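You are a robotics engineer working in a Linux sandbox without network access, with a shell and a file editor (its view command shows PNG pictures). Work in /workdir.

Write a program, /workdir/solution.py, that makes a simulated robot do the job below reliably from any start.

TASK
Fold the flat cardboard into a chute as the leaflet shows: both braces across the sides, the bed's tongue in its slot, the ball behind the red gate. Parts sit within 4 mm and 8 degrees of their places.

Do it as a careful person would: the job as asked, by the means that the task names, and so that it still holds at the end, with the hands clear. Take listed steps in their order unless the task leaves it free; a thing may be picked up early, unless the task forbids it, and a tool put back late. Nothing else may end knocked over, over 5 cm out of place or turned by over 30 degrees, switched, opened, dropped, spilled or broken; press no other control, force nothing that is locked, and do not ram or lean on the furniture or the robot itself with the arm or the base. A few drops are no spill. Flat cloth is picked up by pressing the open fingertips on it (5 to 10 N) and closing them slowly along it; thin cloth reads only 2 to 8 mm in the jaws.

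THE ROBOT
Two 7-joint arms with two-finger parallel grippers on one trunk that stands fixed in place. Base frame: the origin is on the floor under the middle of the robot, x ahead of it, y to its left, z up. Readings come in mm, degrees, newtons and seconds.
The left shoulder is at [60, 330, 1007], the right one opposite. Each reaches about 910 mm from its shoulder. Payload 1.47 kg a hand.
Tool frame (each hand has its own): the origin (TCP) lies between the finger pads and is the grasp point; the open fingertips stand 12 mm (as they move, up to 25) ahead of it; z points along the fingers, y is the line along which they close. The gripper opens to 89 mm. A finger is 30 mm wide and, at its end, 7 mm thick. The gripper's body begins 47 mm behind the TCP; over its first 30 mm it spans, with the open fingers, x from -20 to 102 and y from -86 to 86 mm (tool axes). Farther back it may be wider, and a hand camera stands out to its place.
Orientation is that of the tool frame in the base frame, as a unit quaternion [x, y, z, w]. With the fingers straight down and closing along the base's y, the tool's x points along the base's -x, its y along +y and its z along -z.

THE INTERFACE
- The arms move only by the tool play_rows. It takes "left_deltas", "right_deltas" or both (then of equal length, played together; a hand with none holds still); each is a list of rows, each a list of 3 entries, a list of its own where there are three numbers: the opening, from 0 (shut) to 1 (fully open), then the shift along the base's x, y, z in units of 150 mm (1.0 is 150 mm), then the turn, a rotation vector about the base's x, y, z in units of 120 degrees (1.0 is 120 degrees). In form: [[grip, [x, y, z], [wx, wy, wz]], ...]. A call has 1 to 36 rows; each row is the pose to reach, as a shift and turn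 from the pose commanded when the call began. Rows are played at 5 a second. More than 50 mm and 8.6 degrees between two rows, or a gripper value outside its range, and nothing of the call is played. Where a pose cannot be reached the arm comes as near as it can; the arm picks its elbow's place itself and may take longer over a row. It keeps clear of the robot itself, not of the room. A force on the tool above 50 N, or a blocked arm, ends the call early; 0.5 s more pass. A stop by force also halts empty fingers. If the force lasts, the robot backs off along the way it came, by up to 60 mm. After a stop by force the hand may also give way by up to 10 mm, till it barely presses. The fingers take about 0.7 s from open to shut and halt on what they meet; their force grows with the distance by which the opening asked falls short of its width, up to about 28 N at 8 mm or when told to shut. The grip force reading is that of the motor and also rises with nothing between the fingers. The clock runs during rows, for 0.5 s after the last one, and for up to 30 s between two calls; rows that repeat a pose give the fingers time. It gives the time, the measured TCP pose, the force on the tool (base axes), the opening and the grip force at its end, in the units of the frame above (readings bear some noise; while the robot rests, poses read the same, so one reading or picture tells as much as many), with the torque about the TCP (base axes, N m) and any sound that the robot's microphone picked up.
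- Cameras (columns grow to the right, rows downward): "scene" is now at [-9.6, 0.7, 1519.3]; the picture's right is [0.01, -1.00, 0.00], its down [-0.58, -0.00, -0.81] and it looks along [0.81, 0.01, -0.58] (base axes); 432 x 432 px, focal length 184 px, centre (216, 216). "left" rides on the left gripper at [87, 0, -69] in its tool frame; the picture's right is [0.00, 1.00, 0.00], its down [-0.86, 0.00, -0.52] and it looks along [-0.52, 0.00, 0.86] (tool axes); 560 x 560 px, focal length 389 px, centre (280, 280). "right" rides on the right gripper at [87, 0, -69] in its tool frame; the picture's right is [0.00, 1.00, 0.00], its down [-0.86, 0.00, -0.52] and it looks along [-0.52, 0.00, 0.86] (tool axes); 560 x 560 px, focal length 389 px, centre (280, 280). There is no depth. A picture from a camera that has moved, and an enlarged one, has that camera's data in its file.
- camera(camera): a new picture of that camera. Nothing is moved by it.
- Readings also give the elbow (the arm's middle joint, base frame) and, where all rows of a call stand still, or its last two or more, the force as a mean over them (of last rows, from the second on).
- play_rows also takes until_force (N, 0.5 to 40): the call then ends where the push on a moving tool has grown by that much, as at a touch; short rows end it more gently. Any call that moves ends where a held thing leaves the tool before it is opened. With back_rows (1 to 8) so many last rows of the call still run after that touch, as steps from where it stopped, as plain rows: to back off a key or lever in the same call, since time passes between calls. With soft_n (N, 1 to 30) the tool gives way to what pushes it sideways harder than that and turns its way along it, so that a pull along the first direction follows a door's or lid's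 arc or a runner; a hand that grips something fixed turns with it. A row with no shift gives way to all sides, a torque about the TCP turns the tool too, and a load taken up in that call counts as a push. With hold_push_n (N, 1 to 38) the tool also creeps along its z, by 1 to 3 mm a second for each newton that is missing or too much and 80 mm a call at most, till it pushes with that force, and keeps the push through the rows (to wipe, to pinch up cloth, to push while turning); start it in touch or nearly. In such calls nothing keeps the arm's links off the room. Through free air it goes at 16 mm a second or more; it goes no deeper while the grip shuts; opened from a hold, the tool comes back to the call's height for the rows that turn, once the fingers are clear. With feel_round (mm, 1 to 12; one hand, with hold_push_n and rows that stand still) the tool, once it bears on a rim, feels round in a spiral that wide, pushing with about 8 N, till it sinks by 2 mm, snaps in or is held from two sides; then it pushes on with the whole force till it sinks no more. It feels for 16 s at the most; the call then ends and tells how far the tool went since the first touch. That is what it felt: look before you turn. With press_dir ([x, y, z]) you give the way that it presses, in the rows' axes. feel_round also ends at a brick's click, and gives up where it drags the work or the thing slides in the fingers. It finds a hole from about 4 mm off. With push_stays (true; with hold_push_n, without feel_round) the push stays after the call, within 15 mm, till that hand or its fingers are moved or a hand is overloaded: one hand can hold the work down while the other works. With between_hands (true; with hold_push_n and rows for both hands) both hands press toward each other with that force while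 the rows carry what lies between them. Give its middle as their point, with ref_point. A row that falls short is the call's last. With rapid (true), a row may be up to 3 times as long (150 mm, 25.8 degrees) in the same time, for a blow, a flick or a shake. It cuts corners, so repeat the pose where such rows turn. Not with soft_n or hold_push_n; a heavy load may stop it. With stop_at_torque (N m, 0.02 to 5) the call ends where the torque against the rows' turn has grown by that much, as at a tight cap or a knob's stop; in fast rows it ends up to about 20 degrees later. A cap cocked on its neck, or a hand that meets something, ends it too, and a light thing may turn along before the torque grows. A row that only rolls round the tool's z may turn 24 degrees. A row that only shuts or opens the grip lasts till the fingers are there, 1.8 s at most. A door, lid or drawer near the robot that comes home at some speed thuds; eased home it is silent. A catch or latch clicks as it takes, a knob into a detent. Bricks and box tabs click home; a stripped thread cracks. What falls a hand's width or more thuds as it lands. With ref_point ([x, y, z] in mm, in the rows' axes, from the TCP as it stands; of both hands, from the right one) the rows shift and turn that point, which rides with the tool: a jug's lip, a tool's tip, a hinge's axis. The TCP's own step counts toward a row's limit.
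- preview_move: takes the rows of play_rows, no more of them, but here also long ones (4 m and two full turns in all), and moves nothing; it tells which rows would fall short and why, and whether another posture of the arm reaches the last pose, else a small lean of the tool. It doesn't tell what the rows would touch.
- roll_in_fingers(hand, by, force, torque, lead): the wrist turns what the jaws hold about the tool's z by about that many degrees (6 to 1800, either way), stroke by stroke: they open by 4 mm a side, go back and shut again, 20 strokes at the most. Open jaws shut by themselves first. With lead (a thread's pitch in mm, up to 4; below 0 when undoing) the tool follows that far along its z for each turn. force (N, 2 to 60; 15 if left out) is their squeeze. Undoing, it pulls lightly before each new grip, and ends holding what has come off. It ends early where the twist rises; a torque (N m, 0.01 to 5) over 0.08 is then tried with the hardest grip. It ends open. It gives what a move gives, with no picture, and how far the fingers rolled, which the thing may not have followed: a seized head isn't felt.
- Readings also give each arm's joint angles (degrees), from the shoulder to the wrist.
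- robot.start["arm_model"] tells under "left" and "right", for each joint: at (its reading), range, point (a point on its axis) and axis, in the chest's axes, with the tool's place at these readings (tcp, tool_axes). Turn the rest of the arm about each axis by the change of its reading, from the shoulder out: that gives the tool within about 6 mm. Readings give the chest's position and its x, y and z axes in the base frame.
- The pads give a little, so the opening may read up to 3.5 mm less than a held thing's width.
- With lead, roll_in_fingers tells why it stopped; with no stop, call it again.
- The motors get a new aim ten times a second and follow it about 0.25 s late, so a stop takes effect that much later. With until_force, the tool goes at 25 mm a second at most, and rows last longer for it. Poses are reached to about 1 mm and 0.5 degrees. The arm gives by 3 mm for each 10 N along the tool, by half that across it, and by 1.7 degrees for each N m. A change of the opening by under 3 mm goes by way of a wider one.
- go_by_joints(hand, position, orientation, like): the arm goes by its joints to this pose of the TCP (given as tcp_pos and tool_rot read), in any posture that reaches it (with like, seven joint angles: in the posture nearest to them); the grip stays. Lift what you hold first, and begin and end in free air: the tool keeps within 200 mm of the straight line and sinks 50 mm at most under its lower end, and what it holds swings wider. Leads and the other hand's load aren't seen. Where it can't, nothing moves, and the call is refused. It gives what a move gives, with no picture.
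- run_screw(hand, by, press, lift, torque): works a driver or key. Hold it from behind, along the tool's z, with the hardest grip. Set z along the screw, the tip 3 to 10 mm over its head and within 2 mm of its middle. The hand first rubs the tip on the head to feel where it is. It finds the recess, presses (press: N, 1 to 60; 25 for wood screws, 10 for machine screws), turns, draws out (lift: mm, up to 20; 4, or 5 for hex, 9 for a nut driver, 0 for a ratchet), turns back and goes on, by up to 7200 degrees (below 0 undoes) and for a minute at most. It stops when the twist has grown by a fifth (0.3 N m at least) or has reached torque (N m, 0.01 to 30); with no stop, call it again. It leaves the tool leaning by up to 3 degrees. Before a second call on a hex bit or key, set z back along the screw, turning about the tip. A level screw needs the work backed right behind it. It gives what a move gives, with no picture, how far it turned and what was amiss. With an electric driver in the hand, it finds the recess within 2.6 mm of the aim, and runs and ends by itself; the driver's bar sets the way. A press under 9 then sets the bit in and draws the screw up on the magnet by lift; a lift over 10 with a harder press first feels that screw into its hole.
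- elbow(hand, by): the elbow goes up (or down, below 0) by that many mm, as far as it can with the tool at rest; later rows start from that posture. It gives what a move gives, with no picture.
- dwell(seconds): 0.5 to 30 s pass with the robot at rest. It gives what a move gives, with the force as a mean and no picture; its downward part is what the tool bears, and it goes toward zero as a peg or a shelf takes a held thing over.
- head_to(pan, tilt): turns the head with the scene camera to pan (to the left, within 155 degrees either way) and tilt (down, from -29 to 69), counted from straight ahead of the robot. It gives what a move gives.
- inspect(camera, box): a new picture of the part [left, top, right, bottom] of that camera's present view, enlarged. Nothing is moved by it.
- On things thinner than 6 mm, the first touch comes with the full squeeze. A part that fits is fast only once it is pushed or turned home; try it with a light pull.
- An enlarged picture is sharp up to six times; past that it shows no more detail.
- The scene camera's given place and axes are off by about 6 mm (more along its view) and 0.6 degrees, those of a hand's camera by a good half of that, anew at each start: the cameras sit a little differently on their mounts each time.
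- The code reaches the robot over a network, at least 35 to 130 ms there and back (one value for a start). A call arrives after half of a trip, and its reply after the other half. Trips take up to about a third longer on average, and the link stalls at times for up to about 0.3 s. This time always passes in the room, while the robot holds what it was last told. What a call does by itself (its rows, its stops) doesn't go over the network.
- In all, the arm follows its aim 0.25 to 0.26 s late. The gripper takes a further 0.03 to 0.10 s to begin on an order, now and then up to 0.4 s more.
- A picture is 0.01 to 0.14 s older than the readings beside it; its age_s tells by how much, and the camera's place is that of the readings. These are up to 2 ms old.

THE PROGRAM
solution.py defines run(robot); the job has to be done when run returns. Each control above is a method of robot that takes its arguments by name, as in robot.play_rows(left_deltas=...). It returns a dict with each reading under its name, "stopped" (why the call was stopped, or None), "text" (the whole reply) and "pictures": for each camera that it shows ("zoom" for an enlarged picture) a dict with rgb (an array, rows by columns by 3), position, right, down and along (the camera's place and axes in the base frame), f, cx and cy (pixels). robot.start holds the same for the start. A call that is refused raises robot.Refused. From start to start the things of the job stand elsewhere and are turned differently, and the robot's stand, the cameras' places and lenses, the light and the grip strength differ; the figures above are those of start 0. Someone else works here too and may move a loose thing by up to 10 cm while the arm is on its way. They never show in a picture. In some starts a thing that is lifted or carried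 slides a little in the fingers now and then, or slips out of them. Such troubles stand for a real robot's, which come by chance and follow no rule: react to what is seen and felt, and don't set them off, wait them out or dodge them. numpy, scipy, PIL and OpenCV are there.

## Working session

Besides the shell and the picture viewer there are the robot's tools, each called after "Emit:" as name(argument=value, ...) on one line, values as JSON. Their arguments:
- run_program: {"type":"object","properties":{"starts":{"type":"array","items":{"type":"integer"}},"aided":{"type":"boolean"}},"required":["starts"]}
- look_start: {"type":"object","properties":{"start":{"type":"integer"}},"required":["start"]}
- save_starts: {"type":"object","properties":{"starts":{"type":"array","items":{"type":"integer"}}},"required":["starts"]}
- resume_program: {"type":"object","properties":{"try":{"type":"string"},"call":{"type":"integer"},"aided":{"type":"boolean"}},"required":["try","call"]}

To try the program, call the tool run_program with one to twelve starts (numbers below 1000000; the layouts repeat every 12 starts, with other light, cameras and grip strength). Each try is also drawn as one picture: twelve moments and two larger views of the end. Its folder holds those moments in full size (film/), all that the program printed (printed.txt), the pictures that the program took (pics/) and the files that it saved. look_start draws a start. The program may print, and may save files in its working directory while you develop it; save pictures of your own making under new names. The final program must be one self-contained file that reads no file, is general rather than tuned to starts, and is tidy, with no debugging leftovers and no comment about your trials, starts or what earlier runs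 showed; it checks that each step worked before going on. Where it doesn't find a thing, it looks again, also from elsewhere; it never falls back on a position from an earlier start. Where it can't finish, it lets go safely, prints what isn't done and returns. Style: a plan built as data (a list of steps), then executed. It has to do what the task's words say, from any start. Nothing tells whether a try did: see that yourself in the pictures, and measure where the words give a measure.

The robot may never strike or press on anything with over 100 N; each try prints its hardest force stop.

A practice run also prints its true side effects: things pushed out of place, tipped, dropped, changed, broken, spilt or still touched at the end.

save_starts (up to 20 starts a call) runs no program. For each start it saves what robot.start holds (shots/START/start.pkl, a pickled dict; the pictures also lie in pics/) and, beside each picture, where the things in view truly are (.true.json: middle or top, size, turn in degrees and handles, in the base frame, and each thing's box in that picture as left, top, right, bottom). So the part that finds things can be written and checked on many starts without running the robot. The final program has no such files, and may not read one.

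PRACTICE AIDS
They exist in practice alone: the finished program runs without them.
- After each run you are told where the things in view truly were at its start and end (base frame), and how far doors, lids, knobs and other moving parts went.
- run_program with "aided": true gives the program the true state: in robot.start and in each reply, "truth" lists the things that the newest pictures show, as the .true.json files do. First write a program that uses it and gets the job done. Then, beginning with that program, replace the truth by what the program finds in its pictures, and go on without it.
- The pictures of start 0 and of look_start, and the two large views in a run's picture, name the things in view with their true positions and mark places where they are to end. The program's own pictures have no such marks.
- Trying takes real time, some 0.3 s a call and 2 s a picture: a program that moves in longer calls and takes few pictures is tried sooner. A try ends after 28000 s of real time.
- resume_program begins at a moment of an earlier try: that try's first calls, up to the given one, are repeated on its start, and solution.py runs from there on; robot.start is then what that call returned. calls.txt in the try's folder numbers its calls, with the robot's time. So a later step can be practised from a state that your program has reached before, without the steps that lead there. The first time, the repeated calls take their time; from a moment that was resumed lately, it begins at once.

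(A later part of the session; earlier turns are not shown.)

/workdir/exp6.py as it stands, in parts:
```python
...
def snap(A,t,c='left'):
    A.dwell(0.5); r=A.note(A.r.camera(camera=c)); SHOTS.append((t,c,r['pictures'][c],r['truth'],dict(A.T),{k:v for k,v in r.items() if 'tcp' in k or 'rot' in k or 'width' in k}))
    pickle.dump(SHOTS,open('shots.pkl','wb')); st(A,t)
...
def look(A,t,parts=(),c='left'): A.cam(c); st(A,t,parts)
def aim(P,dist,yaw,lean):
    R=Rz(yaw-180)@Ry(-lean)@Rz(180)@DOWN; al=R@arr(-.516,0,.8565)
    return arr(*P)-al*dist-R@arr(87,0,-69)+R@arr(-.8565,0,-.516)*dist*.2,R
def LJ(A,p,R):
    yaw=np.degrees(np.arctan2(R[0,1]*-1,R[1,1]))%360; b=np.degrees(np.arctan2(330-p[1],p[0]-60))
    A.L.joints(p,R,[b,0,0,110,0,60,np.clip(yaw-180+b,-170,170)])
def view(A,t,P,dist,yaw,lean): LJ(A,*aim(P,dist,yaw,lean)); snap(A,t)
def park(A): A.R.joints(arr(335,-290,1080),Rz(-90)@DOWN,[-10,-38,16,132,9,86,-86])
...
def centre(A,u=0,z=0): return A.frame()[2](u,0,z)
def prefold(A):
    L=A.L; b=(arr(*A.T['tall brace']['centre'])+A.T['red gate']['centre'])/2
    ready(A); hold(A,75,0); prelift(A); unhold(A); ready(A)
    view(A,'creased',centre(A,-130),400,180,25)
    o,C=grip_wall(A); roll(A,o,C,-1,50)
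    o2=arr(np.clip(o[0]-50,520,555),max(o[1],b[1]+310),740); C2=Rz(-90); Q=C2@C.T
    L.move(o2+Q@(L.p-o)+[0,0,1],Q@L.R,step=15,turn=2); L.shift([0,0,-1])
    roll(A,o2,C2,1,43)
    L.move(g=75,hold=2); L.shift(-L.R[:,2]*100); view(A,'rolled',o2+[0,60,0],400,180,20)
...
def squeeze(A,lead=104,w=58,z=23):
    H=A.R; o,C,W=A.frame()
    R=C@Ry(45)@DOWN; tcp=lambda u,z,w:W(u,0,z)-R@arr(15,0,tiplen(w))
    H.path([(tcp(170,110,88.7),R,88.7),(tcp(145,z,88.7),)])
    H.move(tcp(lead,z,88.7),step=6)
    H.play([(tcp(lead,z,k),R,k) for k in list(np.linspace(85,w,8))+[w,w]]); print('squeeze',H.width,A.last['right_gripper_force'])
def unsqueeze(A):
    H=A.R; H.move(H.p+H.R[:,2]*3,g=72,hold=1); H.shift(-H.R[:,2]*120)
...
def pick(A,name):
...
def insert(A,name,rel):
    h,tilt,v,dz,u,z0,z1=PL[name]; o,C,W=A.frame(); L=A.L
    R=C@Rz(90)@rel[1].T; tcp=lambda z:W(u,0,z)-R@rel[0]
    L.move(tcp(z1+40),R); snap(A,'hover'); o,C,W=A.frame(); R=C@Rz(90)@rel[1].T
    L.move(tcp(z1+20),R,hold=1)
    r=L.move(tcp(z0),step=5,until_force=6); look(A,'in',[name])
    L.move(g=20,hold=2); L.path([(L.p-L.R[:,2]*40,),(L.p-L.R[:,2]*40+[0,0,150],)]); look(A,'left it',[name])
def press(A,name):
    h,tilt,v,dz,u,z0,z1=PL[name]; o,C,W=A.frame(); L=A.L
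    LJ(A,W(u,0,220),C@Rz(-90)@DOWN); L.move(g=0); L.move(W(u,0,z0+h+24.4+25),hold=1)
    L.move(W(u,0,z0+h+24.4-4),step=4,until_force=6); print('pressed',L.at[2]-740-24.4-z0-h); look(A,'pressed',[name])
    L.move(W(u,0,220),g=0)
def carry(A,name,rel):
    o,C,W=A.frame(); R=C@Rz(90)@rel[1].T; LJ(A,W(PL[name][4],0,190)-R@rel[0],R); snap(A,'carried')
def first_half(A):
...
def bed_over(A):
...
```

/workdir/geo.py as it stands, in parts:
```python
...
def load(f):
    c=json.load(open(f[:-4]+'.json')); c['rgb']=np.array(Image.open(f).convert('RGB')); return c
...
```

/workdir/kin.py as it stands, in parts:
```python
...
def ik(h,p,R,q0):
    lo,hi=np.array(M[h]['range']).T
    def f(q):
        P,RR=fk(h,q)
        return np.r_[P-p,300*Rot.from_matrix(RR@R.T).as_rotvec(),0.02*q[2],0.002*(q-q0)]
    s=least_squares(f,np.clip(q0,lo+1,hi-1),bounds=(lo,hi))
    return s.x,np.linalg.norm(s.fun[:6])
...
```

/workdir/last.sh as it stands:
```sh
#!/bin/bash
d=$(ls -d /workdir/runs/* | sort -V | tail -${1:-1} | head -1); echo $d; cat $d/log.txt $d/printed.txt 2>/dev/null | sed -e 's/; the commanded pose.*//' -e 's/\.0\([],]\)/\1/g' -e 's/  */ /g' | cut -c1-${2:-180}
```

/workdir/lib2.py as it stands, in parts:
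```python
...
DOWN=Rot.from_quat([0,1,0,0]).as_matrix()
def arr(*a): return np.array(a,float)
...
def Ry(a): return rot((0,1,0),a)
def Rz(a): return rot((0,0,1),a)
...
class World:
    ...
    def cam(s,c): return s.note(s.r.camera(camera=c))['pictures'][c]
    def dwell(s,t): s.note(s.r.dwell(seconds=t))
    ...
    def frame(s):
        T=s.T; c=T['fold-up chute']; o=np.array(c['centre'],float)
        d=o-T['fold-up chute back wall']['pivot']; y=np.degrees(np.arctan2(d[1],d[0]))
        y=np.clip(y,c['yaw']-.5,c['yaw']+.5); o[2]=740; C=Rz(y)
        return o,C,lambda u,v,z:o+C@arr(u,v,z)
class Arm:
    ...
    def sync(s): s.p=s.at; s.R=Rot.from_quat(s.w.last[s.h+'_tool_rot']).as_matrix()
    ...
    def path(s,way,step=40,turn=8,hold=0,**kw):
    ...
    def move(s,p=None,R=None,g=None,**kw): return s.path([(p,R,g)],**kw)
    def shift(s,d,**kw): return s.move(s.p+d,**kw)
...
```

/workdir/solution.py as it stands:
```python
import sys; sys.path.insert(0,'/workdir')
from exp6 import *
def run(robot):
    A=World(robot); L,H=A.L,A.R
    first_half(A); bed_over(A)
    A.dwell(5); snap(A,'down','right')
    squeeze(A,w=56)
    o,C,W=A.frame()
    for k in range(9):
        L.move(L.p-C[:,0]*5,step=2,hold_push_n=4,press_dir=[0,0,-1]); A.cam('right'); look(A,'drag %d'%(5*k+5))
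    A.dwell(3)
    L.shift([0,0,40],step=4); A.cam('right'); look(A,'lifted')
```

Emit:
run_program(starts=[10], aided=true)

```text
start 10: the program crashed; ended at 189 s after 106 calls; force stops 0; side effects: none; picture: runs/042_start10/film.png
truly, at the start (base frame, mm): fold-up chute middle [623.0, 193.0, 741.0], turned -88.0 degrees; tall brace middle [662.0, -77.0, 785.0], turned -2.0 degrees; low brace middle [670.0, -7.0, 767.0], turned -2.0 degrees; red gate middle [540.0, -2.0, 784.0], turned -2.0 degrees; orange ball middle [542.0, -72.0, 771.0], turned -92.0 degrees; yellow towel middle [575.0, -311.0, 768.0]; small parts board middle [603.0, -39.0, 751.0], turned -92.0 degrees; fold-up chute near side middle [552.0, 215.0, 741.0], turned to 0.0 degrees (shut 90.0, open 0.0); fold-up chute back wall middle [617.0, 365.0, 741.0], turned to -0.0 degrees (shut 90.0, open 0.0); fold-up chute far side middle [692.0, 219.0, 741.0], turned to 0.0 degrees (shut 90.0, open 0.0)
truly, at the end (base frame, mm): fold-up chute middle [566.0, 274.0, 741.0], turned -91.0 degrees; tall brace middle [662.0, -77.0, 785.0], turned -2.0 degrees; low brace middle [670.0, -7.0, 767.0], turned -2.0 degrees; red gate middle [540.0, -2.0, 784.0], turned -2.0 degrees; orange ball middle [542.0, -72.0, 771.0], turned -92.0 degrees; fold-up chute far side middle [606.0, 298.0, 782.0], turned to 73.0 degrees (shut 90.0, open 0.0); fold-up chute near side middle [520.0, 300.0, 779.0], turned to 65.1 degrees (shut 90.0, open 0.0); fold-up chute back wall middle [569.0, 443.0, 760.0], turned to 25.4 degrees (shut 90.0, open 0.0); fold-up chute long bed middle [572.0, 598.0, 830.0], turned to -1.5 degrees (shut 109.0, open 0.0); yellow towel middle [575.0,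 -311.0, 768.0]; chute leaflet middle [973.0, 367.0, 873.0], turned -89.0 degrees
truly, parts that move: fold-up chute near side turns from 90 (shut) to 0 (open) degrees: 0 at the start, 0 to 121.1 on the way, 65.1 at the end; fold-up chute back wall turns from 90 (shut) to 0 (open) degrees: -0 at the start, -0 to 72.8 on the way, 25.4 at the end; fold-up chute far side turns from 90 (shut) to 0 (open) degrees: 0 at the start, 0 to 128.2 on the way, 73 at the end; fold-up chute long bed turns from 109 (shut) to 0 (open) degrees: 0 at the start, -2.3 to 4.5 on the way, -1.5 at the end
Traceback (most recent call last):
  File "solution.py", line 5, in run
    first_half(A); bed_over(A)
    ~~~~~~~~~~^^^
  File "/workdir/exp6.py", line 117, in first_half
    rel=pick(A,'tall brace'); carry(A,'tall brace',rel); ready(A); squeeze(A); look(A,'squeezed')
  File "/workdir/exp6.py", line 87, in pick
    view(A,'part',b['centre'],230,240,10); b=A.T[name]
    ~~~~^^^^^^^^^^^^^^^^^^^^^^^^^^^^^^^^^
  File "/workdir/exp6.py", line 20, in view
    def view(A,t,P,dist,yaw,lean): LJ(A,*aim(P,dist,yaw,lean)); snap(A,t)
                                   ~~^^^^^^^^^^^^^^^^^^^^^^^^^
  File "/workdir/exp6.py", line 19, in LJ
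    A.L.joints(p,R,[b,0,0,110,0,60,np.clip(yaw-180+b,-170,170)])
    ~~~~~~~~~~^^^^^^^^^^^^^^^^^^^^^^^^^^^^^^^^^^^^^^^^^^^^^^^^^^
  File "/workdir/lib2.py", line 63, in joints
    r=s.w.note(s.w.r.go_by_joints(hand=s.h,position=list(map(float,p)),orientation=list(Rot.from_matrix(R).as_quat()),like=like))
               ~~~~~~~~~~~~~~~~~~^^^^^^^^^^^^^^^^^^^^^^^^^^^^^^^^^^^^^^^^^^^^^^^^^^^^^^^^^^^^^^^^^^^^^^^^^^^^^^^^^^^^^^^^^^^^^^^
Refused: it found no way there; nothing moved
```

```bash
cd /workdir; ./last.sh 1 150 | grep -v "^joints.*None" | grep -v "^s[0-9]" | tail -42; python - <<'E'
import sys
so=sys.stdout
from exp6 import *
sys.stdout=so
from kin import *
p,R=aim((662,-77,785),230,240,10); print(p,ik('left',p,R,np.array([30,30,0,70,0,60,90.])))
E
rm -f log.txt
```

```text
limit L [557.4 304. 823. ] [-0.4 0.2 0.7] 0.1 | [567, 276, 741] -91.0 0 [121.1, 17.3, 23.8, -1.6]
released L [467.2 301.8 943.8] [-1. 0.2 -0.1] 0.1 | [568, 276, 741] -91.0 0 [68.8, 17.2, 23.8, -1.6]
hold [ 79.3 -12.1 3.7] [-8.3 -8.5 27.5] [278.8, -194.6, 1151.9]
held L [551.6 324.9 988.4] [ 0.3 -1. 0.9] 0.1 | [567, 276, 741] -91.0 0 [65.6, 16.4, 24.9, -1.6]
arc30 L [687.4 303.2 785.3] [ 3.6 -0.8 1.4] 0.1 | [568, 276, 741] -91.0 0 [65.6, 29.4, 24.9, -1.6]
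[-5.8 -5.9 26.9]
arc45 L [669.8 303.4 799.6] [ 2.7 -1. 0.5] 0.1 | [567, 276, 741] -91.0 0 [65.6, 48.2, 24.9, -1.6]
[-5.4 -5.1 27.5]
arc60 L [648.4 304.2 811.4] [ 0.8 0. -0.4] 0.1 | [567, 277, 741] -91.0 0 [65.6, 65.2, 24.9, -1.6]
[-5.8 -5. 27.9]
limit L [569.1 305.6 822.1] [0.6 0.4 1.8] 0.1 | [568, 277, 741] -91.0 0 [65.6, 128.1, 24.9, -1.6]
released L [658.9 304.7 944.8] [ 0.6 -0.1 -0.2] 0.1 | [568, 278, 741] -91.0 0 [65.5, 74.7, 24.9, -1.6]
folded L [ 530.5 314.1 1005.9] [-0.1 -0.3 0.2] 0.1 | [566, 274, 741] -91.0 0 [65.1, 73, 25.4, -1.5]
folded L [ 578.3 346.1 1007.5] [ 0.7 0.2 -0.8] 0.1 | [566, 274, 741] -91.0 0 [65.1, 73, 25.4, -1.5]
Traceback (most recent call last):
 File "solution.py", line 5, in run
 first_half(A); bed_over(A)
 ~~~~~~~~~~^^^
 File "/workdir/exp6.py", line 117, in first_half
 rel=pick(A,'tall brace'); carry(A,'tall brace',rel); ready(A); squeeze(A); look(A,'squeezed')
 File "/workdir/exp6.py", line 87, in pick
 view(A,'part',b['centre'],230,240,10); b=A.T[name]
 ~~~~^^^^^^^^^^^^^^^^^^^^^^^^^^^^^^^^^
 File "/workdir/exp6.py", line 20, in view
 def view(A,t,P,dist,yaw,lean): LJ(A,*aim(P,dist,yaw,lean)); snap(A,t)
 ~~^^^^^^^^^^^^^^^^^^^^^^^^^
 File "/workdir/exp6.py", line 19, in LJ
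 A.L.joints(p,R,[b,0,0,110,0,60,np.clip(yaw-180+b,-170,170)])
 ~~~~~~~~~~^^^^^^^^^^^^^^^^^^^^^^^^^^^^^^^^^^^^^^^^^^^^^^^^^^
 File "/workdir/lib2.py", line 63, in joints
 r=s.w.note(s.w.r.go_by_joints(hand=s.h,position=list(map(float,p)),orientation=list(Rot.from_matrix(R).as_quat()),like=like))
 ~~~~~~~~~~~~~~~~~~^^^^^^^^^^^^^^^^^^^^^^^^^^^^^^^^^^^^^^^^^^^^^^^^^^^^^^^^^^^^^^^^^^^^^^^^^^^^^^^^^^^^^^^^^^^^^^^
Refused: it found no way there; nothing moved
[ 645.  -106.4  933.1] (array([ 42.2,  65.5, -10.4,  22.9,  -0.5,  90.1,  97.7]), np.float64(25.146494475267428))
```

```bash
cd /workdir; tail -4 runs/042_start10/calls.txt | cut -c1-200; python - <<'E'
s=open('exp6.py').read()
s=s.replace("view(A,'part',b['centre'],230,240,10)","view(A,'part',b['centre'],260,150,30)")
s=s.replace("    rel=pick(A,'tall brace'); carry","def braces(A):\n    rel=pick(A,'tall brace'); carry")
open('exp6.py','w').write(s)
s=open('solution.py').read()
s=s.replace("first_half(A); bed_over(A)","L.sync(); view(A,'b',(620,0,750),420,140,30); A.cam('scene'); braces(A); bed_over(A)")
open('solution.py','w').write(s)
E
```

```text
102 185.3 s camera
103 188.1 s go_by_joints
104 189.1 s dwell
105 189.2 s camera
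```

Emit:
resume_program(try="runs/042_start10", call=105, aided=true)

```text
start 10: the program ran to its end; ended at 355 s after 136 calls; force stops 0; side effects: fr card near is still touched; fr card far is still touched; picture: runs/043_start10/film.png
truly, at the start (base frame, mm): fold-up chute middle [623.0, 193.0, 741.0], turned -88.0 degrees; tall brace middle [662.0, -77.0, 785.0], turned -2.0 degrees; low brace middle [670.0, -7.0, 767.0], turned -2.0 degrees; red gate middle [540.0, -2.0, 784.0], turned -2.0 degrees; orange ball middle [542.0, -72.0, 771.0], turned -92.0 degrees; yellow towel middle [575.0, -311.0, 768.0]; small parts board middle [603.0, -39.0, 751.0], turned -92.0 degrees; fold-up chute near side middle [552.0, 215.0, 741.0], turned to 0.0 degrees (shut 90.0, open 0.0); fold-up chute back wall middle [617.0, 365.0, 741.0], turned to -0.0 degrees (shut 90.0, open 0.0); fold-up chute far side middle [692.0, 219.0, 741.0], turned to 0.0 degrees (shut 90.0, open 0.0)
truly, at the end (base frame, mm): fold-up chute middle [568.0, 283.0, 741.0], turned -91.0 degrees; tall brace middle [569.0, 382.0, 776.0], turned -1.0 degrees; low brace middle [567.0, 272.0, 758.0], turned -1.0 degrees; orange ball middle [542.0, -80.0, 771.0], turned -91.0 degrees; fold-up chute long bed middle [568.0, 289.0, 785.0], turned to 107.0 degrees (shut 109.0, open 0.0); fold-up chute far side middle [595.0, 307.0, 783.0], turned to 90.9 degrees (shut 90.0, open 0.0); fold-up chute near side middle [541.0, 308.0, 783.0], turned to 90.8 degrees (shut 90.0, open 0.0); small parts board middle [603.0, -46.0, 751.0], turned -91.0 degrees; chute leaflet middle [973.0, 367.0, 873.0], turned -89.0 degrees; blue t-shirt middle [930.0, -82.0, 771.0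]
truly, parts that move: fold-up chute near side turns from 90 (shut) to 0 (open) degrees: 0 at the start, 0 to 119.1 on the way, 90.8 at the end; fold-up chute back wall turns from 90 (shut) to 0 (open) degrees: -0 at the start, -0 to 112 on the way, 91.9 at the end; fold-up chute far side turns from 90 (shut) to 0 (open) degrees: 0 at the start, 0 to 129.6 on the way, 90.9 at the end; fold-up chute long bed turns from 109 (shut) to 0 (open) degrees: 0 at the start, -2.5 to 107 on the way, 107 at the end
```

```bash
cd /workdir; ./last.sh 1 190 | grep -v "^joints.*None" | tail -44; ls runs/043_start10/pics | tail -8
```

```text
/workdir/runs/043_start10
b L [ 530.5 75.2 1067.8] [-0.5 0.4 0. ] 0.0 | [566, 275, 741] -91.0 0 [63.8, 73.7, 24.4, -1.4]
part L [585.9 -33.2 942.6] [ 1. -0.7 -0.6] 0.0 | [566, 275, 741] -91.0 0 [63.8, 73.7, 24.4, -1.4]
above L [601.7 -74.8 900.2] [ 0.1 -0.3 0.8] 26.2 | [566, 275, 741] -91.0 0 [63.8, 73.7, 24.4, -1.4]
gripped L [601.3 -74.5 805.9] [-0.8 -0.4 -0.1] 2.7 | [566, 275, 741] -91.0 0 [63.8, 73.7, 24.4, -1.4] ([662, -77, 785], -2, 0)
lifted L [601.3 -74.5 915.3] [0.4 0.1 0. ] 2.7 | [566, 275, 741] -91.0 0 [63.8, 73.7, 24.4, -1.4] ([662, -76, 895], -2, 0)
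carried L [508. 376.3 983.2] [ 0.3 -0.5 -0.1] 2.7 | [566, 275, 741] -91.0 0 [63.8, 73.7, 24.4, -1.4]
squeeze 59.0 1.5
squeezed L [508. 376.3 983.2] [0.3 0.1 0.1] 2.7 | [565, 276, 742] -91.0 0 [90.4, 89.5, 25.4, -1.4]
hover L [505.8 377.9 942.9] [-0.2 -0.2 -0.3] 2.7 | [565, 276, 742] -91.0 0 [90.4, 89.6, 25.4, -1.4]
in L [506.8 376.6 796.7] [ 0.8 -0.1 1. ] 2.7 | [565, 276, 741] -91.0 0 [90.5, 89.6, 25.5, -1.4] ([568, 376, 776], -1, 0)
left it L [484.4 377.6 980.7] [ 0.2 -0.5 0.6] 20.0 | [565, 276, 742] -91.0 0 [90.5, 89.7, 25.6, -1.4] ([567, 376, 776], -1, 0)
tall in L [574.2 341.4 987.5] [-0.6 -0.7 -0.5] 20.0 | [565, 276, 741] -91.0 0 [88.3, 89.3, 25.5, -1.4]
pressed -0.799999999999983
pressed L [566.8 376.1 833.6] [0.2 0.7 4.1] 0.1 | [566, 276, 741] -91.0 0 [88.3, 89.4, 25.5, -1.4] ([567, 376, 776], -1, 0)
part L [591.2 31.7 924.3] [ 0.1 -0.1 0.6] 0.1 | [564, 276, 741] -91.0 0 [88.2, 89.4, 25.5, -1.4]
above L [612.7 -11. 868.9] [ 0.7 -0.2 0.8] 26.2 | [564, 276, 741] -91.0 0 [88.2, 89.4, 25.5, -1.4]
gripped L [612.2 -11.3 784.4] [ 0.8 0.5 -0.1] 3.0 | [564, 276, 741] -91.0 0 [88.2, 89.4, 25.5, -1.4] ([668, -12, 767], -1, 0)
lifted L [612. -9.9 893. ] [ 1. 0. -0.3] 3.0 | [564, 276, 741] -91.0 0 [88.2, 89.4, 25.5, -1.4] ([668, -11, 876], -1, 0)
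carried L [508. 267. 962.] [-0.9 -0.6 0.2] 3.0 | [564, 276, 741] -91.0 0 [88.2, 89.4, 25.5, -1.4]
hover L [507.9 266.6 885.3] [-0.4 0.5 0. ] 3.0 | [564, 276, 741] -91.0 0 [88.2, 89.4, 25.5, -1.4]
in L [508.1 267.3 775.1] [0.9 0.7 0.1] 3.0 | [565, 277, 741] -90.0 0 [88.2, 89.4, 25.5, -1.4] ([564, 267, 758], -1, 0)
left it L [492.5 267.2 961.2] [ 0.2 -0.2 0. ] 20.0 | [565, 277, 741] -90.0 0 [88.2, 89.4, 25.5, -1.5] ([564, 267, 758], -1, 0)
low in L [574.1 342.1 987.4] [-0.1 0. -0.1] 20.0 | [565, 277, 741] -90.0 0 [88.2, 89.4, 25.5, -1.5]
pressed -0.5000000000000213
pressed L [565.2 266.7 796.9] [ 0.1 -1.2 0.9] 0.2 | [565, 277, 741] -90.0 0 [88.2, 89.4, 25.5, -1.5] ([564, 267, 758], -1, 1)
hold [72.9 2.9 3.8] [-7.7 -6. 27.3] [294, -195.9, 1135.1]
strip L [ 508.9 529.6 1165.3] [-0.1 -0.2 0.2] 0.2 | [569, 280, 741] -90.0 0 [88, 89.5, 25.5, -1.3]
112 L [ 569.1 302.4 1035. ] [ 0. -0.1 0.6] 7.1 | [570, 281, 741] -90.0 0 [88, 89.6, 109.4, 7.8]
down L [569.4 247.9 809.8] [-0.2 -0.4 0.7] 7.1 | [568, 282, 741] -91.0 0 [87.9, 89.7, 112, 85.5]
down L [569.5 247.8 809.9] [-0.2 0.4 0.1] 7.1 | [568, 282, 741] -91.0 0 [87.9, 89.7, 112, 85.5]
squeeze 58.8 7.3
drag 5 L [569.9 250.1 810. ] [-1.6 -2.5 6.6] 7.1 | [568, 283, 741] -91.0 0 [90.9, 90.9, 110.6, 87.1]
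drag 10 L [570. 255.2 810.7] [-2.7 -2.4 5.8] 7.1 | [568, 283, 741] -91.0 0 [90.8, 90.9, 107.4, 90.6]
drag 15 L [570.5 261. 811.7] [-0.9 -2.2 5.7] 7.1 | [568, 283, 741] -91.0 0 [90.8, 90.9, 103.9, 94.5]
drag 20 L [570.6 264.7 812.6] [-2.7 -3.3 5.7] 6.4 | [568, 283, 741] -91.0 0 [90.8, 90.9, 101.4, 96.8]
drag 25 L [570.6 270.1 813.6] [-1.1 -2.6 5.8] 6.4 | [568, 283, 741] -91.0 0 [90.8, 90.9, 97.8, 100.3]
drag 30 L [571.1 276.5 814.4] [ 0.3 -0.9 4.6] 7.0 | [568, 283, 741] -91.0 0 [90.8, 90.9, 94, 104.3]
 ! heard: click
drag 35 L [569.9 279.4 813.6] [-1. -4.1 3.6] 7.0 | [568, 283, 741] -91.0 0 [90.8, 90.9, 93.1, 105.8]
drag 40 L [570.8 283. 814.4] [-0.6 -5.4 5.2] 6.2 | [568, 284, 742] -91.0 0 [90.8, 90.9, 93, 106]
drag 45 L [570.7 287.6 815.5] [-0.1 -7. 5.8] 6.2 | [568, 284, 742] -91.0 0 [90.8, 90.9, 92.2, 106.9]
lifted L [569.9 292.4 852.7] [-0.3 0. 0.2] 6.6 | [568, 283, 741] -91.0 0 [90.8, 90.9, 91.9, 107]
272_right.json
272_right.png
273_left.json
273_left.png
276_right.json
276_right.png
277_left.json
277_left.png
```

View /workdir/runs/043_start10/film.png

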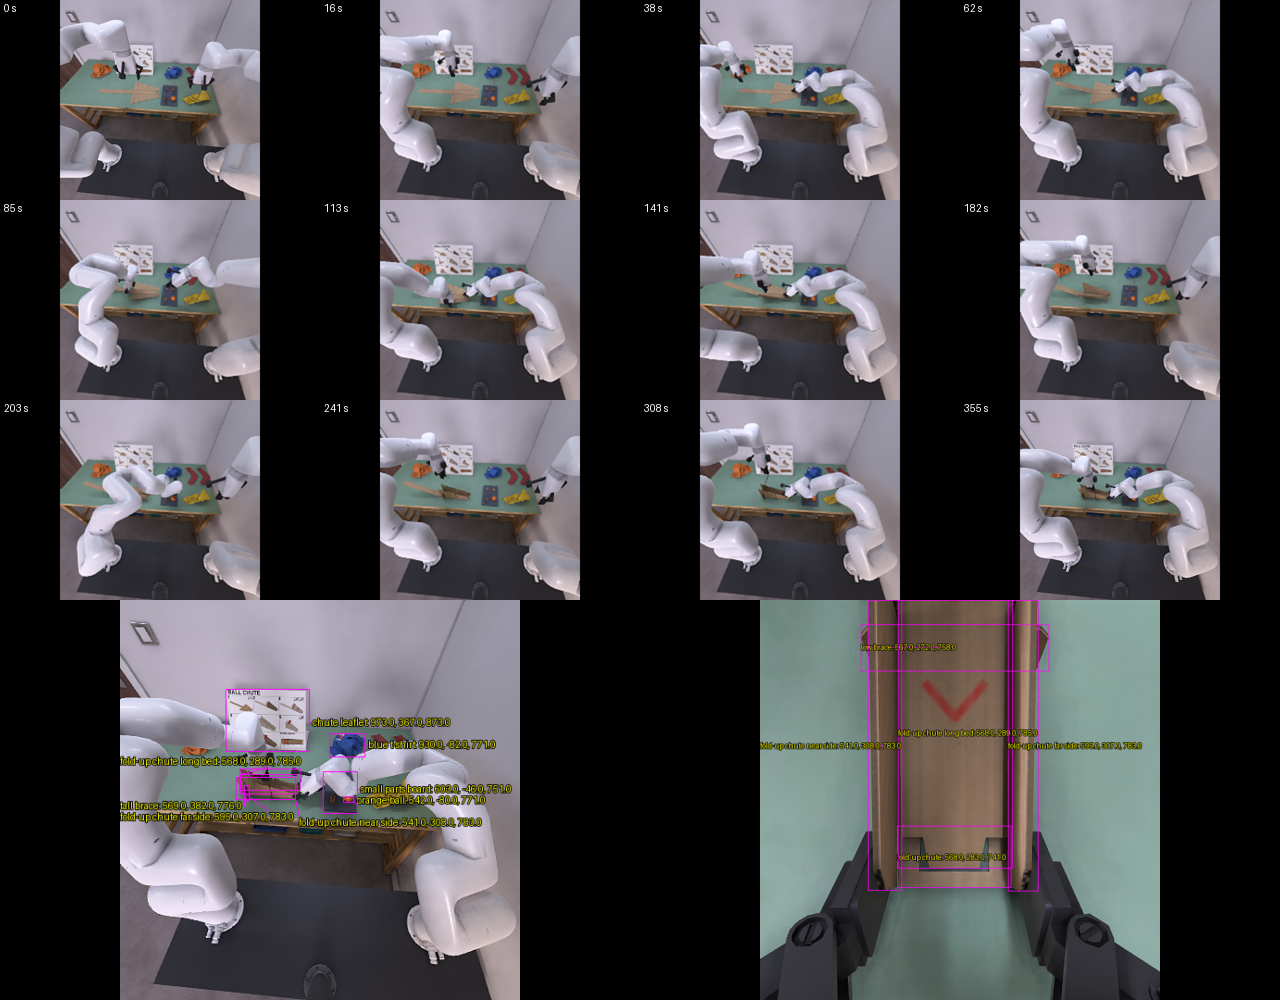

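```bash
cd /workdir; python - <<'E'
import pickle
for r in ('042','043'):
  for t,c,p,tr,T,k in pickle.load(open(f'runs/{r}_start10/shots.pkl','rb')):
    print(t,[(x['name'][:5],x['centre'],x['yaw']) for x in tr if x['name'] in('small parts board','red gate','orange ball')])
E
grep -n "" runs/043_start10/calls.txt | tail -150 | awk '{printf "%s %s %s|",$1,$2,$4}' | cut -c1-3000
```

```text
s0 [('red g', [540.0, -2.0, 784.0], -2.0), ('orang', [542.0, -72.0, 771.0], -92.0), ('small', [603.0, -39.0, 751.0], -92.0)]
rb [('red g', [540.0, -2.0, 784.0], -2.0), ('orang', [542.0, -72.0, 771.0], -92.0), ('small', [603.0, -39.0, 751.0], -92.0)]
s1 [('red g', [540.0, -2.0, 784.0], -2.0), ('orang', [542.0, -72.0, 771.0], -92.0), ('small', [603.0, -39.0, 751.0], -92.0)]
s2 [('red g', [540.0, -2.0, 784.0], -2.0), ('orang', [542.0, -72.0, 771.0], -92.0), ('small', [603.0, -39.0, 751.0], -92.0)]
s3 [('red g', [540.0, -2.0, 784.0], -2.0), ('orang', [542.0, -72.0, 771.0], -92.0), ('small', [603.0, -39.0, 751.0], -92.0)]
b0 [('red g', [540.0, -2.0, 784.0], -2.0), ('orang', [542.0, -72.0, 771.0], -92.0), ('small', [603.0, -39.0, 751.0], -92.0)]
s4 [('red g', [540.0, -2.0, 784.0], -2.0), ('orang', [542.0, -72.0, 771.0], -92.0)]
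creased [('red g', [540.0, -2.0, 784.0], -2.0), ('orang', [542.0, -72.0, 771.0], -92.0), ('small', [603.0, -39.0, 751.0], -92.0)]
rolled [('red g', [540.0, -2.0, 784.0], -2.0), ('orang', [542.0, -72.0, 771.0], -92.0), ('small', [603.0, -39.0, 751.0], -92.0)]
held [('red g', [540.0, -2.0, 784.0], -2.0), ('orang', [542.0, -72.0, 771.0], -92.0), ('small', [603.0, -39.0, 751.0], -92.0)]
held [('red g', [540.0, -2.0, 784.0], -2.0), ('orang', [542.0, -72.0, 771.0], -92.0), ('small', [603.0, -39.0, 751.0], -92.0)]
folded [('red g', [540.0, -2.0, 784.0], -2.0), ('orang', [542.0, -72.0, 771.0], -92.0), ('small', [603.0, -39.0, 751.0], -92.0)]
folded [('red g', [540.0, -2.0, 784.0], -2.0), ('orang', [542.0, -72.0, 771.0], -92.0)]
b [('red g', [540.0, -2.0, 784.0], -2.0), ('orang', [542.0, -72.0, 771.0], -92.0), ('small', [603.0, -39.0, 751.0], -92.0)]
part [('red g', [540.0, -2.0, 784.0], -2.0), ('orang', [542.0, -72.0, 771.0], -92.0), ('small', [603.0, -39.0, 751.0], -92.0)]
above [('red g', [540.0, -2.0, 784.0], -2.0), ('orang', [542.0, -72.0, 771.0], -92.0), ('small', [603.0, -39.0, 751.0], -92.0)]
carried [('red g', [540.0, -3.0, 784.0], -2.0), ('orang', [542.0, -73.0, 771.0], -92.0)]
hover [('red g', [539.0, -11.0, 784.0], -1.0), ('orang', [542.0, -81.0, 771.0], -91.0), ('small', [603.0, -47.0, 751.0], -91.0)]
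tall in [('red g', [539.0, -11.0, 784.0], -1.0), ('orang', [542.0, -81.0, 771.0], -91.0)]
part [('red g', [539.0, -11.0, 784.0], -1.0), ('orang', [542.0, -81.0, 771.0], -91.0), ('small', [603.0, -47.0, 751.0], -91.0)]
above [('red g', [539.0, -11.0, 784.0], -1.0), ('orang', [542.0, -81.0, 771.0], -91.0), ('small', [603.0, -47.0, 751.0], -91.0)]
carried [('red g', [538.0, -10.0, 784.0], -1.0), ('orang', [542.0, -80.0, 771.0], -91.0), ('small', [603.0, -46.0, 751.0], -91.0)]
hover [('red g', [538.0, -10.0, 784.0], -1.0), ('orang', [542.0, -80.0, 771.0], -91.0), ('small', [603.0, -46.0, 751.0], -91.0)]
low in [('red g', [538.0, -10.0, 784.0], -1.0), ('orang', [542.0, -80.0, 771.0], -91.0)]
strip [('red g', [538.0, -10.0, 784.0], -1.0), ('orang', [542.0, -80.0, 771.0], -91.0), ('small', [603.0, -46.0, 751.0], -91.0)]
down [('red g', [538.0, -10.0, 784.0], -1.0), ('orang', [542.0, -80.0, 771.0], -91.0), ('small', [603.0, -46.0, 751.0], -91.0)]
92:92 159.6 camera|93:93 172.1 dwell|94:94 175.5 play_rows|95:95 175.5 camera|96:96 176.7 play_rows|97:97 178.2 dwell|98:98 179.7 play_rows|99:99 181.8 go_by_joints|100:100 183.3 go_by_joints|101:101 184.4 dwell|102:102 184.4 camera|103:103 187.2 go_by_joints|104:104 188.3 dwell|105:105 188.3 camera|106:106 190.9 go_by_joints|107:107 191.9 dwell|108:108 192.0 camera|109:109 192.1 camera|110:110 193.9 go_by_joints|111:111 195.0 dwell|112:112 195.0 camera|113:113 197.0 go_by_joints|114:114 198.1 play_rows|115:115 199.2 dwell|116:116 199.2 camera|117:117 201.4 play_rows|118:118 203.2 play_rows|119:119 203.2 camera|120:120 204.6 play_rows|121:121 205.9 play_rows|122:122 205.9 camera|123:123 209.0 go_by_joints|124:124 210.0 dwell|125:125 210.1 camera|126:126 211.8 go_by_joints|127:127 213.9 play_rows|128:128 215.9 play_rows|129:129 219.7 play_rows|130:130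 219.8 camera|131:131 220.7 play_rows|132:132 221.8 dwell|133:133 221.8 camera|134:134 222.8 play_rows|135:135 228.6 play_rows|136:136 228.6 camera|137:137 230.0 play_rows|138:138 232.3 play_rows|139:139 232.3 camera|140:140 233.3 play_rows|141:141 234.7 play_rows|142:142 236.8 go_by_joints|143:143 239.6 go_by_joints|144:144 240.6 dwell|145:145 240.7 camera|146:146 242.9 go_by_joints|147:147 243.9 play_rows|148:148 245.2 play_rows|149:149 247.4 play_rows|150:150 247.4 camera|151:151 248.8 play_rows|152:152 250.4 go_by_joints|153:153 251.5 dwell|154:154 251.5 camera|155:155 253.1 go_by_joints|156:156 254.1 play_rows|157:157 255.1 dwell|158:158 255.2 camera|159:159 257.2 play_rows|160:160 258.9 play_rows|161:161 259.0 camera|162:162 260.3 play_rows|163:163 261.5 play_rows|164:164 261.5 camera|165:165 263.2 go_by_joints|166:166 264.2 dwell|167:167 264.2 camera|168:168 265.2 play_rows|169:169 266.3 dwell|170:170 266.3 camera|171:171 267.3 play_rows|172:172 271.5 play_rows|173:173 271.5 camera|174:174 272.9 play_rows|175:175 274.4 play_rows|176:176 274.5 camera|177:177 276.2 go_by_joints|178:178 277.2 dwell|179:179 277.2 camera|180:180 279.2 go_by_joints|181:181 280.2 play_rows|182:182 281.8 play_rows|183:183 284.2 play_rows|184:184 284.2 camera|185:185 285.8 play_rows|186:186 287.5 go_by_joints|187:187 290.1 play_rows|188:188 291.5 play_rows|189:189 293.0 play_rows|190:190 294.6 go_by_joints|191:191 295.7 dwell|192:192 295.7 camera|193:193 298.8 go_by_joints|194:194 300.1 play_rows|195:195 307.8 play_rows|196:196 307.9 camera|197:197 310.9 play_rows|198:198 312.0 play_rows|199:199 314.3 play_rows|200:200 315.9 dwell|201:201 321.4 play_rows|202:202 322.8 play_rows|203:203 322.8 camera|204:204 322.9 camera|205:205 328.5 dwell|206:206 329.5 dwell|207:207 329.6 camera|208:208 331.9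 play_rows|209:209 333.8 play_rows|210:210 337.0 play_rows|211:211 338.1 play_rows|212:212 338.2 camera|213:213 338.2 camera|214:214 339.4 play_rows|215:215 339.5 camera|216:216 339.5 camera|217:217 340.7 play_rows|218:218 340.8 camera|219:219 340.8 camera|220:220 342.0 play_rows|221:221 342.0 camera|222:222 342.1 camera|223:223 343
```

```bash
cd /workdir; python - <<'E'
s=open('exp6.py').read()
s=s.replace("H.path([(tcp(170,110,88.7),R,88.7),(tcp(145,z,88.7),)])","H.path([(tcp(150,110,88.7),R,88.7),(tcp(135,z+5,88.7),)])")
s=s.replace("b[1]+310","b[1]+320")
s+='''
def latch(A):
    L=A.L; squeeze(A,w=56); o,C,W=A.frame()
    L.move(L.p-C[:,0]*25,step=3,hold_push_n=4,press_dir=[0,0,-1])
    for k in range(6):
        L.move(L.p-C[:,0]*5,step=2,hold_push_n=4,press_dir=[0,0,-1]); c='click' in A.last['text']; look(A,'drag %d'%(5*k+30),c='right')
        if c: break
    L.move(L.p-C[:,0]*5,step=2,hold_push_n=4,press_dir=[0,0,-1])
    L.shift([0,0,30],step=5); L.shift([0,0,120]); snap(A,'latched','right'); unsqueeze(A); snap(A,'free','right'); park(A)
    view(A,'bed in',centre(A,-20),330,180,15); view(A,'bed in',centre(A,-20),330,260,0)
def gate(A):
    rel=pick(A,'red gate'); carry(A,'red gate',rel); insert(A,'red gate',rel)
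    view(A,'gate in',centre(A,-40),330,250,0); press(A,'red gate')
def ball(A):
    L=A.L; b=A.T['orange ball']; view(A,'ball',b['centre'],260,150,30); c=arr(*A.T['orange ball']['centre'])
    R=Rz(-45)@Ry(-20)@Rz(180)@DOWN; p=c-R[:,2]*8
    LJ(A,p-R[:,2]*100,R); L.move(g=70); snap(A,'above'); L.move(p,step=15,hold=1); L.move(g=30,hold=3); look(A,'ball held',['orange ball']); print(A.last['left_gripper_force'])
    L.shift([0,0,200]); o,C,W=A.frame(); R=C@Rz(-90)@DOWN
    LJ(A,W(-96,0,220),R); snap(A,'hover'); L.move(W(-96,0,135),hold=1); L.move(W(-96,0,100),step=4,until_force=2.5); look(A,'ball down',['orange ball'])
    L.move(g=50,hold=3); L.shift([0,0,60],step=10); L.shift([0,0,100]); A.dwell(3); look(A,'ball left',['orange ball','red gate'])
    view(A,'end',centre(A,-40),330,180,25); view(A,'end',centre(A,-40),330,250,0); A.dwell(20); look(A,'end',['orange ball','red gate','tall brace','low brace'])
'''
open('exp6.py','w').write(s)
open('solution.py','w').write('''import sys; sys.path.insert(0,'/workdir')
from exp6 import *
def run(robot):
    A=World(robot)
    first_half(A); braces(A); bed_over(A); latch(A); gate(A); ball(A)
''')
E
```

```text
(no output)
```

Emit:
run_program(starts=[10], aided=true)

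```text
start 10: the program ran to its end; ended at 447 s after 288 calls; force stops 0; side effects: none; picture: runs/044_start10/film.png
truly, at the start (base frame, mm): fold-up chute middle [623.0, 193.0, 741.0], turned -88.0 degrees; tall brace middle [662.0, -77.0, 785.0], turned -2.0 degrees; low brace middle [670.0, -7.0, 767.0], turned -2.0 degrees; red gate middle [540.0, -2.0, 784.0], turned -2.0 degrees; orange ball middle [542.0, -72.0, 771.0], turned -92.0 degrees; yellow towel middle [575.0, -311.0, 768.0]; small parts board middle [603.0, -39.0, 751.0], turned -92.0 degrees; fold-up chute near side middle [552.0, 215.0, 741.0], turned to 0.0 degrees (shut 90.0, open 0.0); fold-up chute back wall middle [617.0, 365.0, 741.0], turned to -0.0 degrees (shut 90.0, open 0.0); fold-up chute far side middle [692.0, 219.0, 741.0], turned to 0.0 degrees (shut 90.0, open 0.0)
truly, at the end (base frame, mm): fold-up chute middle [566.0, 290.0, 741.0], turned -91.0 degrees; tall brace middle [568.0, 391.0, 776.0], turned -1.0 degrees; low brace middle [565.0, 279.0, 758.0], turned -1.0 degrees; red gate middle [566.0, 344.0, 837.0], turned -1.0 degrees; orange ball middle [567.0, 367.0, 834.0], turned -33.0 degrees; fold-up chute far side middle [594.0, 314.0, 783.0], turned to 89.9 degrees (shut 90.0, open 0.0); fold-up chute near side middle [537.0, 315.0, 783.0], turned to 88.7 degrees (shut 90.0, open 0.0); fold-up chute long bed middle [566.0, 295.0, 785.0], turned to 105.9 degrees (shut 109.0, open 0.0); fold-up chute back wall middle [569.0, 418.0, 784.0], turned to 93.0 degrees (shut 90.0, open 0.0); yellow towel middle [575.0, -311.0, 768.0]; chute leaflet middle [973.0, 367.0, 873.0], turned -89.0 degrees
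truly, parts that move: fold-up chute near side turns from 90 (shut) to 0 (open) degrees: 0 at the start, 0 to 120.3 on the way, 88.7 at the end; fold-up chute back wall turns from 90 (shut) to 0 (open) degrees: -0 at the start, -0 to 112.1 on the way, 93 at the end; fold-up chute far side turns from 90 (shut) to 0 (open) degrees: 0 at the start, 0 to 129.4 on the way, 89.9 at the end; fold-up chute long bed turns from 109 (shut) to 0 (open) degrees: 0 at the start, -2.3 to 106.1 on the way, 105.9 at the end
```

```bash
cd /workdir; ./last.sh 1 210 | grep -v "^joints.*None" | tail -27 | cut -c1-200; python - <<'E'
import pickle
from PIL import Image
S=pickle.load(open('runs/044_start10/shots.pkl','rb'))
print([ (i,s[0]) for i,s in enumerate(S)])
W=Image.new('RGB',(1680,1120))
sel=[s for s in S if s[0] in('bed in','end','free')]+[s for s in S if s[0]=='gate in']
for i,s in enumerate(sel[:6]): W.paste(Image.fromarray(s[2]['rgb']),(560*(i%3),560*(i//3)))
W.save('m.png')
E
```

```text
 ! heard: click
drag 35 L [568.4 289. 813.5] [-0.4 -2.6 3.1] 1.7 | [565, 292, 742] -91.0 0 [90.9, 90.6, 93.2, 106]
latched L [567.7 294.8 961.7] [ 0.7 -0.9 -0.6] 4.4 | [565, 291, 742] -91.0 0 [90.9, 90.6, 93, 106]
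free L [567.6 294.8 961.7] [0.2 0.3 0.7] 4.4 | [565, 291, 742] -91.0 0 [88.2, 89.4, 93, 106]
bed in L [528.1 311.2 986.3] [ 0. -0.5 -0.6] 4.5 | [565, 291, 742] -91.0 0 [88.2, 89.4, 93, 106]
bed in L [570.1 337.2 987.4] [0.1 0.3 0. ] 4.9 | [565, 291, 742] -91.0 0 [88.2, 89.4, 93, 106]
part L [463.4 40.7 941.6] [0.6 0.1 0.1] 4.9 | [565, 291, 742] -91.0 0 [88.2, 89.4, 93, 106]
above L [484.1 -1.2 903.8] [ 0.7 0. -0.5] 25.3 | [565, 291, 742] -91.0 0 [88.2, 89.4, 93, 106]
gripped L [483.8 -0.7 788.6] [ 1.2 -0.4 -0.7] 2.7 | [565, 291, 742] -91.0 0 [88.2, 89.4, 93, 106] ([540, -3, 784], -2, 0)
lifted L [484. -0.4 898.8] [-0.2 0.3 0. ] 2.7 | [565, 291, 742] -91.0 0 [88.2, 89.4, 93, 106] ([540, -2, 895], -2, 0)
carried L [510.9 347.4 966.9] [-0.6 -0.1 0.5] 2.7 | [565, 291, 742] -91.0 0 [88.2, 89.4, 93, 106]
hover L [510.5 347.1 913.5] [ 0.1 -1. 0. ] 2.7 | [565, 291, 742] -91.0 0 [88.2, 89.4, 93, 106]
in L [510.7 347.3 841.9] [-0.1 -0.1 1.2] 2.7 | [565, 291, 742] -91.0 0 [89.5, 89.2, 93, 105.9] ([567, 346, 837], -1, 0)
left it L [ 496.6 347.2 1027.7] [ 0.4 0.9 -0.1] 19.8 | [565, 291, 742] -91.0 0 [89.4, 89.3, 93, 105.9] ([567, 346, 837], -1, 0)
gate in L [574.9 355.9 987.7] [-0.6 -0.7 -0.2] 19.8 | [565, 291, 742] -91.0 0 [89.4, 89.3, 93, 105.9]
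pressed -0.9000000000000057
pressed L [567.4 346.1 893. ] [0.5 0. 3.9] 0.0 | [565, 291, 741] -91.0 0 [90.3, 88.6, 93, 105.9] ([568, 346, 837], -1, 0)
ball L [465.9 -29.2 928.4] [ 0.3 0.7 -0.9] 0.0 | [565, 291, 741] -91.0 0 [89.5, 89.3, 93, 105.9]
above L [515.8 -47.2 872.2] [-0.7 0. -0.3] 70.1 | [565, 291, 741] -91.0 0 [89.5, 89.3, 93, 105.9]
ball held L [540. -71.3 778.1] [0.1 0.8 0.6] 42.3 | [565, 291, 741] -91.0 0 [89.5, 89.3, 93, 105.9] ([542, -73, 771], -93, 0)
27.8
hover L [567. 387.3 959.6] [-0.1 0.6 -0.5] 42.3 | [565, 291, 741] -91.0 0 [89.5, 89.3, 93, 105.9]
ball down L [567.4 386.9 850.3] [-0.1 -0.2 0.2] 42.3 | [566, 291, 741] -91.0 0 [89.5, 89.3, 93, 105.9] ([567, 387, 843], -51, 20)
ball left L [ 567.5 386.4 1011. ] [-0.9 -0.5 0.4] 50.3 | [566, 290, 741] -91.0 0 [88.7, 89.9, 93, 105.9] ([567, 367, 834], -33, 45) ([566, 344, 837], -1, 4)
end L [486.4 329.9 975.6] [-0.4 -0.8 -0.6] 50.3 | [566, 290, 741] -91.0 0 [88.7, 89.9, 93, 105.9]
end L [575.7 355.1 987.6] [0.2 0.1 0.7] 50.3 | [566, 290, 741] -91.0 0 [88.7, 89.9, 93, 105.9]
end L [575.7 355.1 987.5] [ 0.4 -0.6 0. ] 50.3 | [566, 290, 741] -91.0 0 [88.7, 89.9, 93, 105.9] ([567, 367, 834], -33, 45) ([566, 344, 837], -1, 4) ([568, 391, 776], -1, 0) ([565, 279, 758], -1, 0)
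[(0, 's0'), (1, 'rb'), (2, 's1'), (3, 's2'), (4, 's3'), (5, 'b0'), (6, 's4'), (7, 'creased'), (8, 'rolled'), (9, 'held'), (10, 'held'), (11, 'folded'), (12, 'folded'), (13, 'part'), (14, 'above'), (15, 'carried'), (16, 'hover'), (17, 'tall in'), (18, 'part'), (19, 'above'), (20, 'carried'), (21, 'hover'), (22, 'low in'), (23, 'strip'), (24, 'latched'), (25, 'free'), (26, 'bed in'), (27, 'bed in'), (28, 'part'), (29, 'above'), (30, 'carried'), (31, 'hover'), (32, 'gate in'), (33, 'ball'), (34, 'above'), (35, 'hover'), (36, 'end'), (37, 'end')]
```

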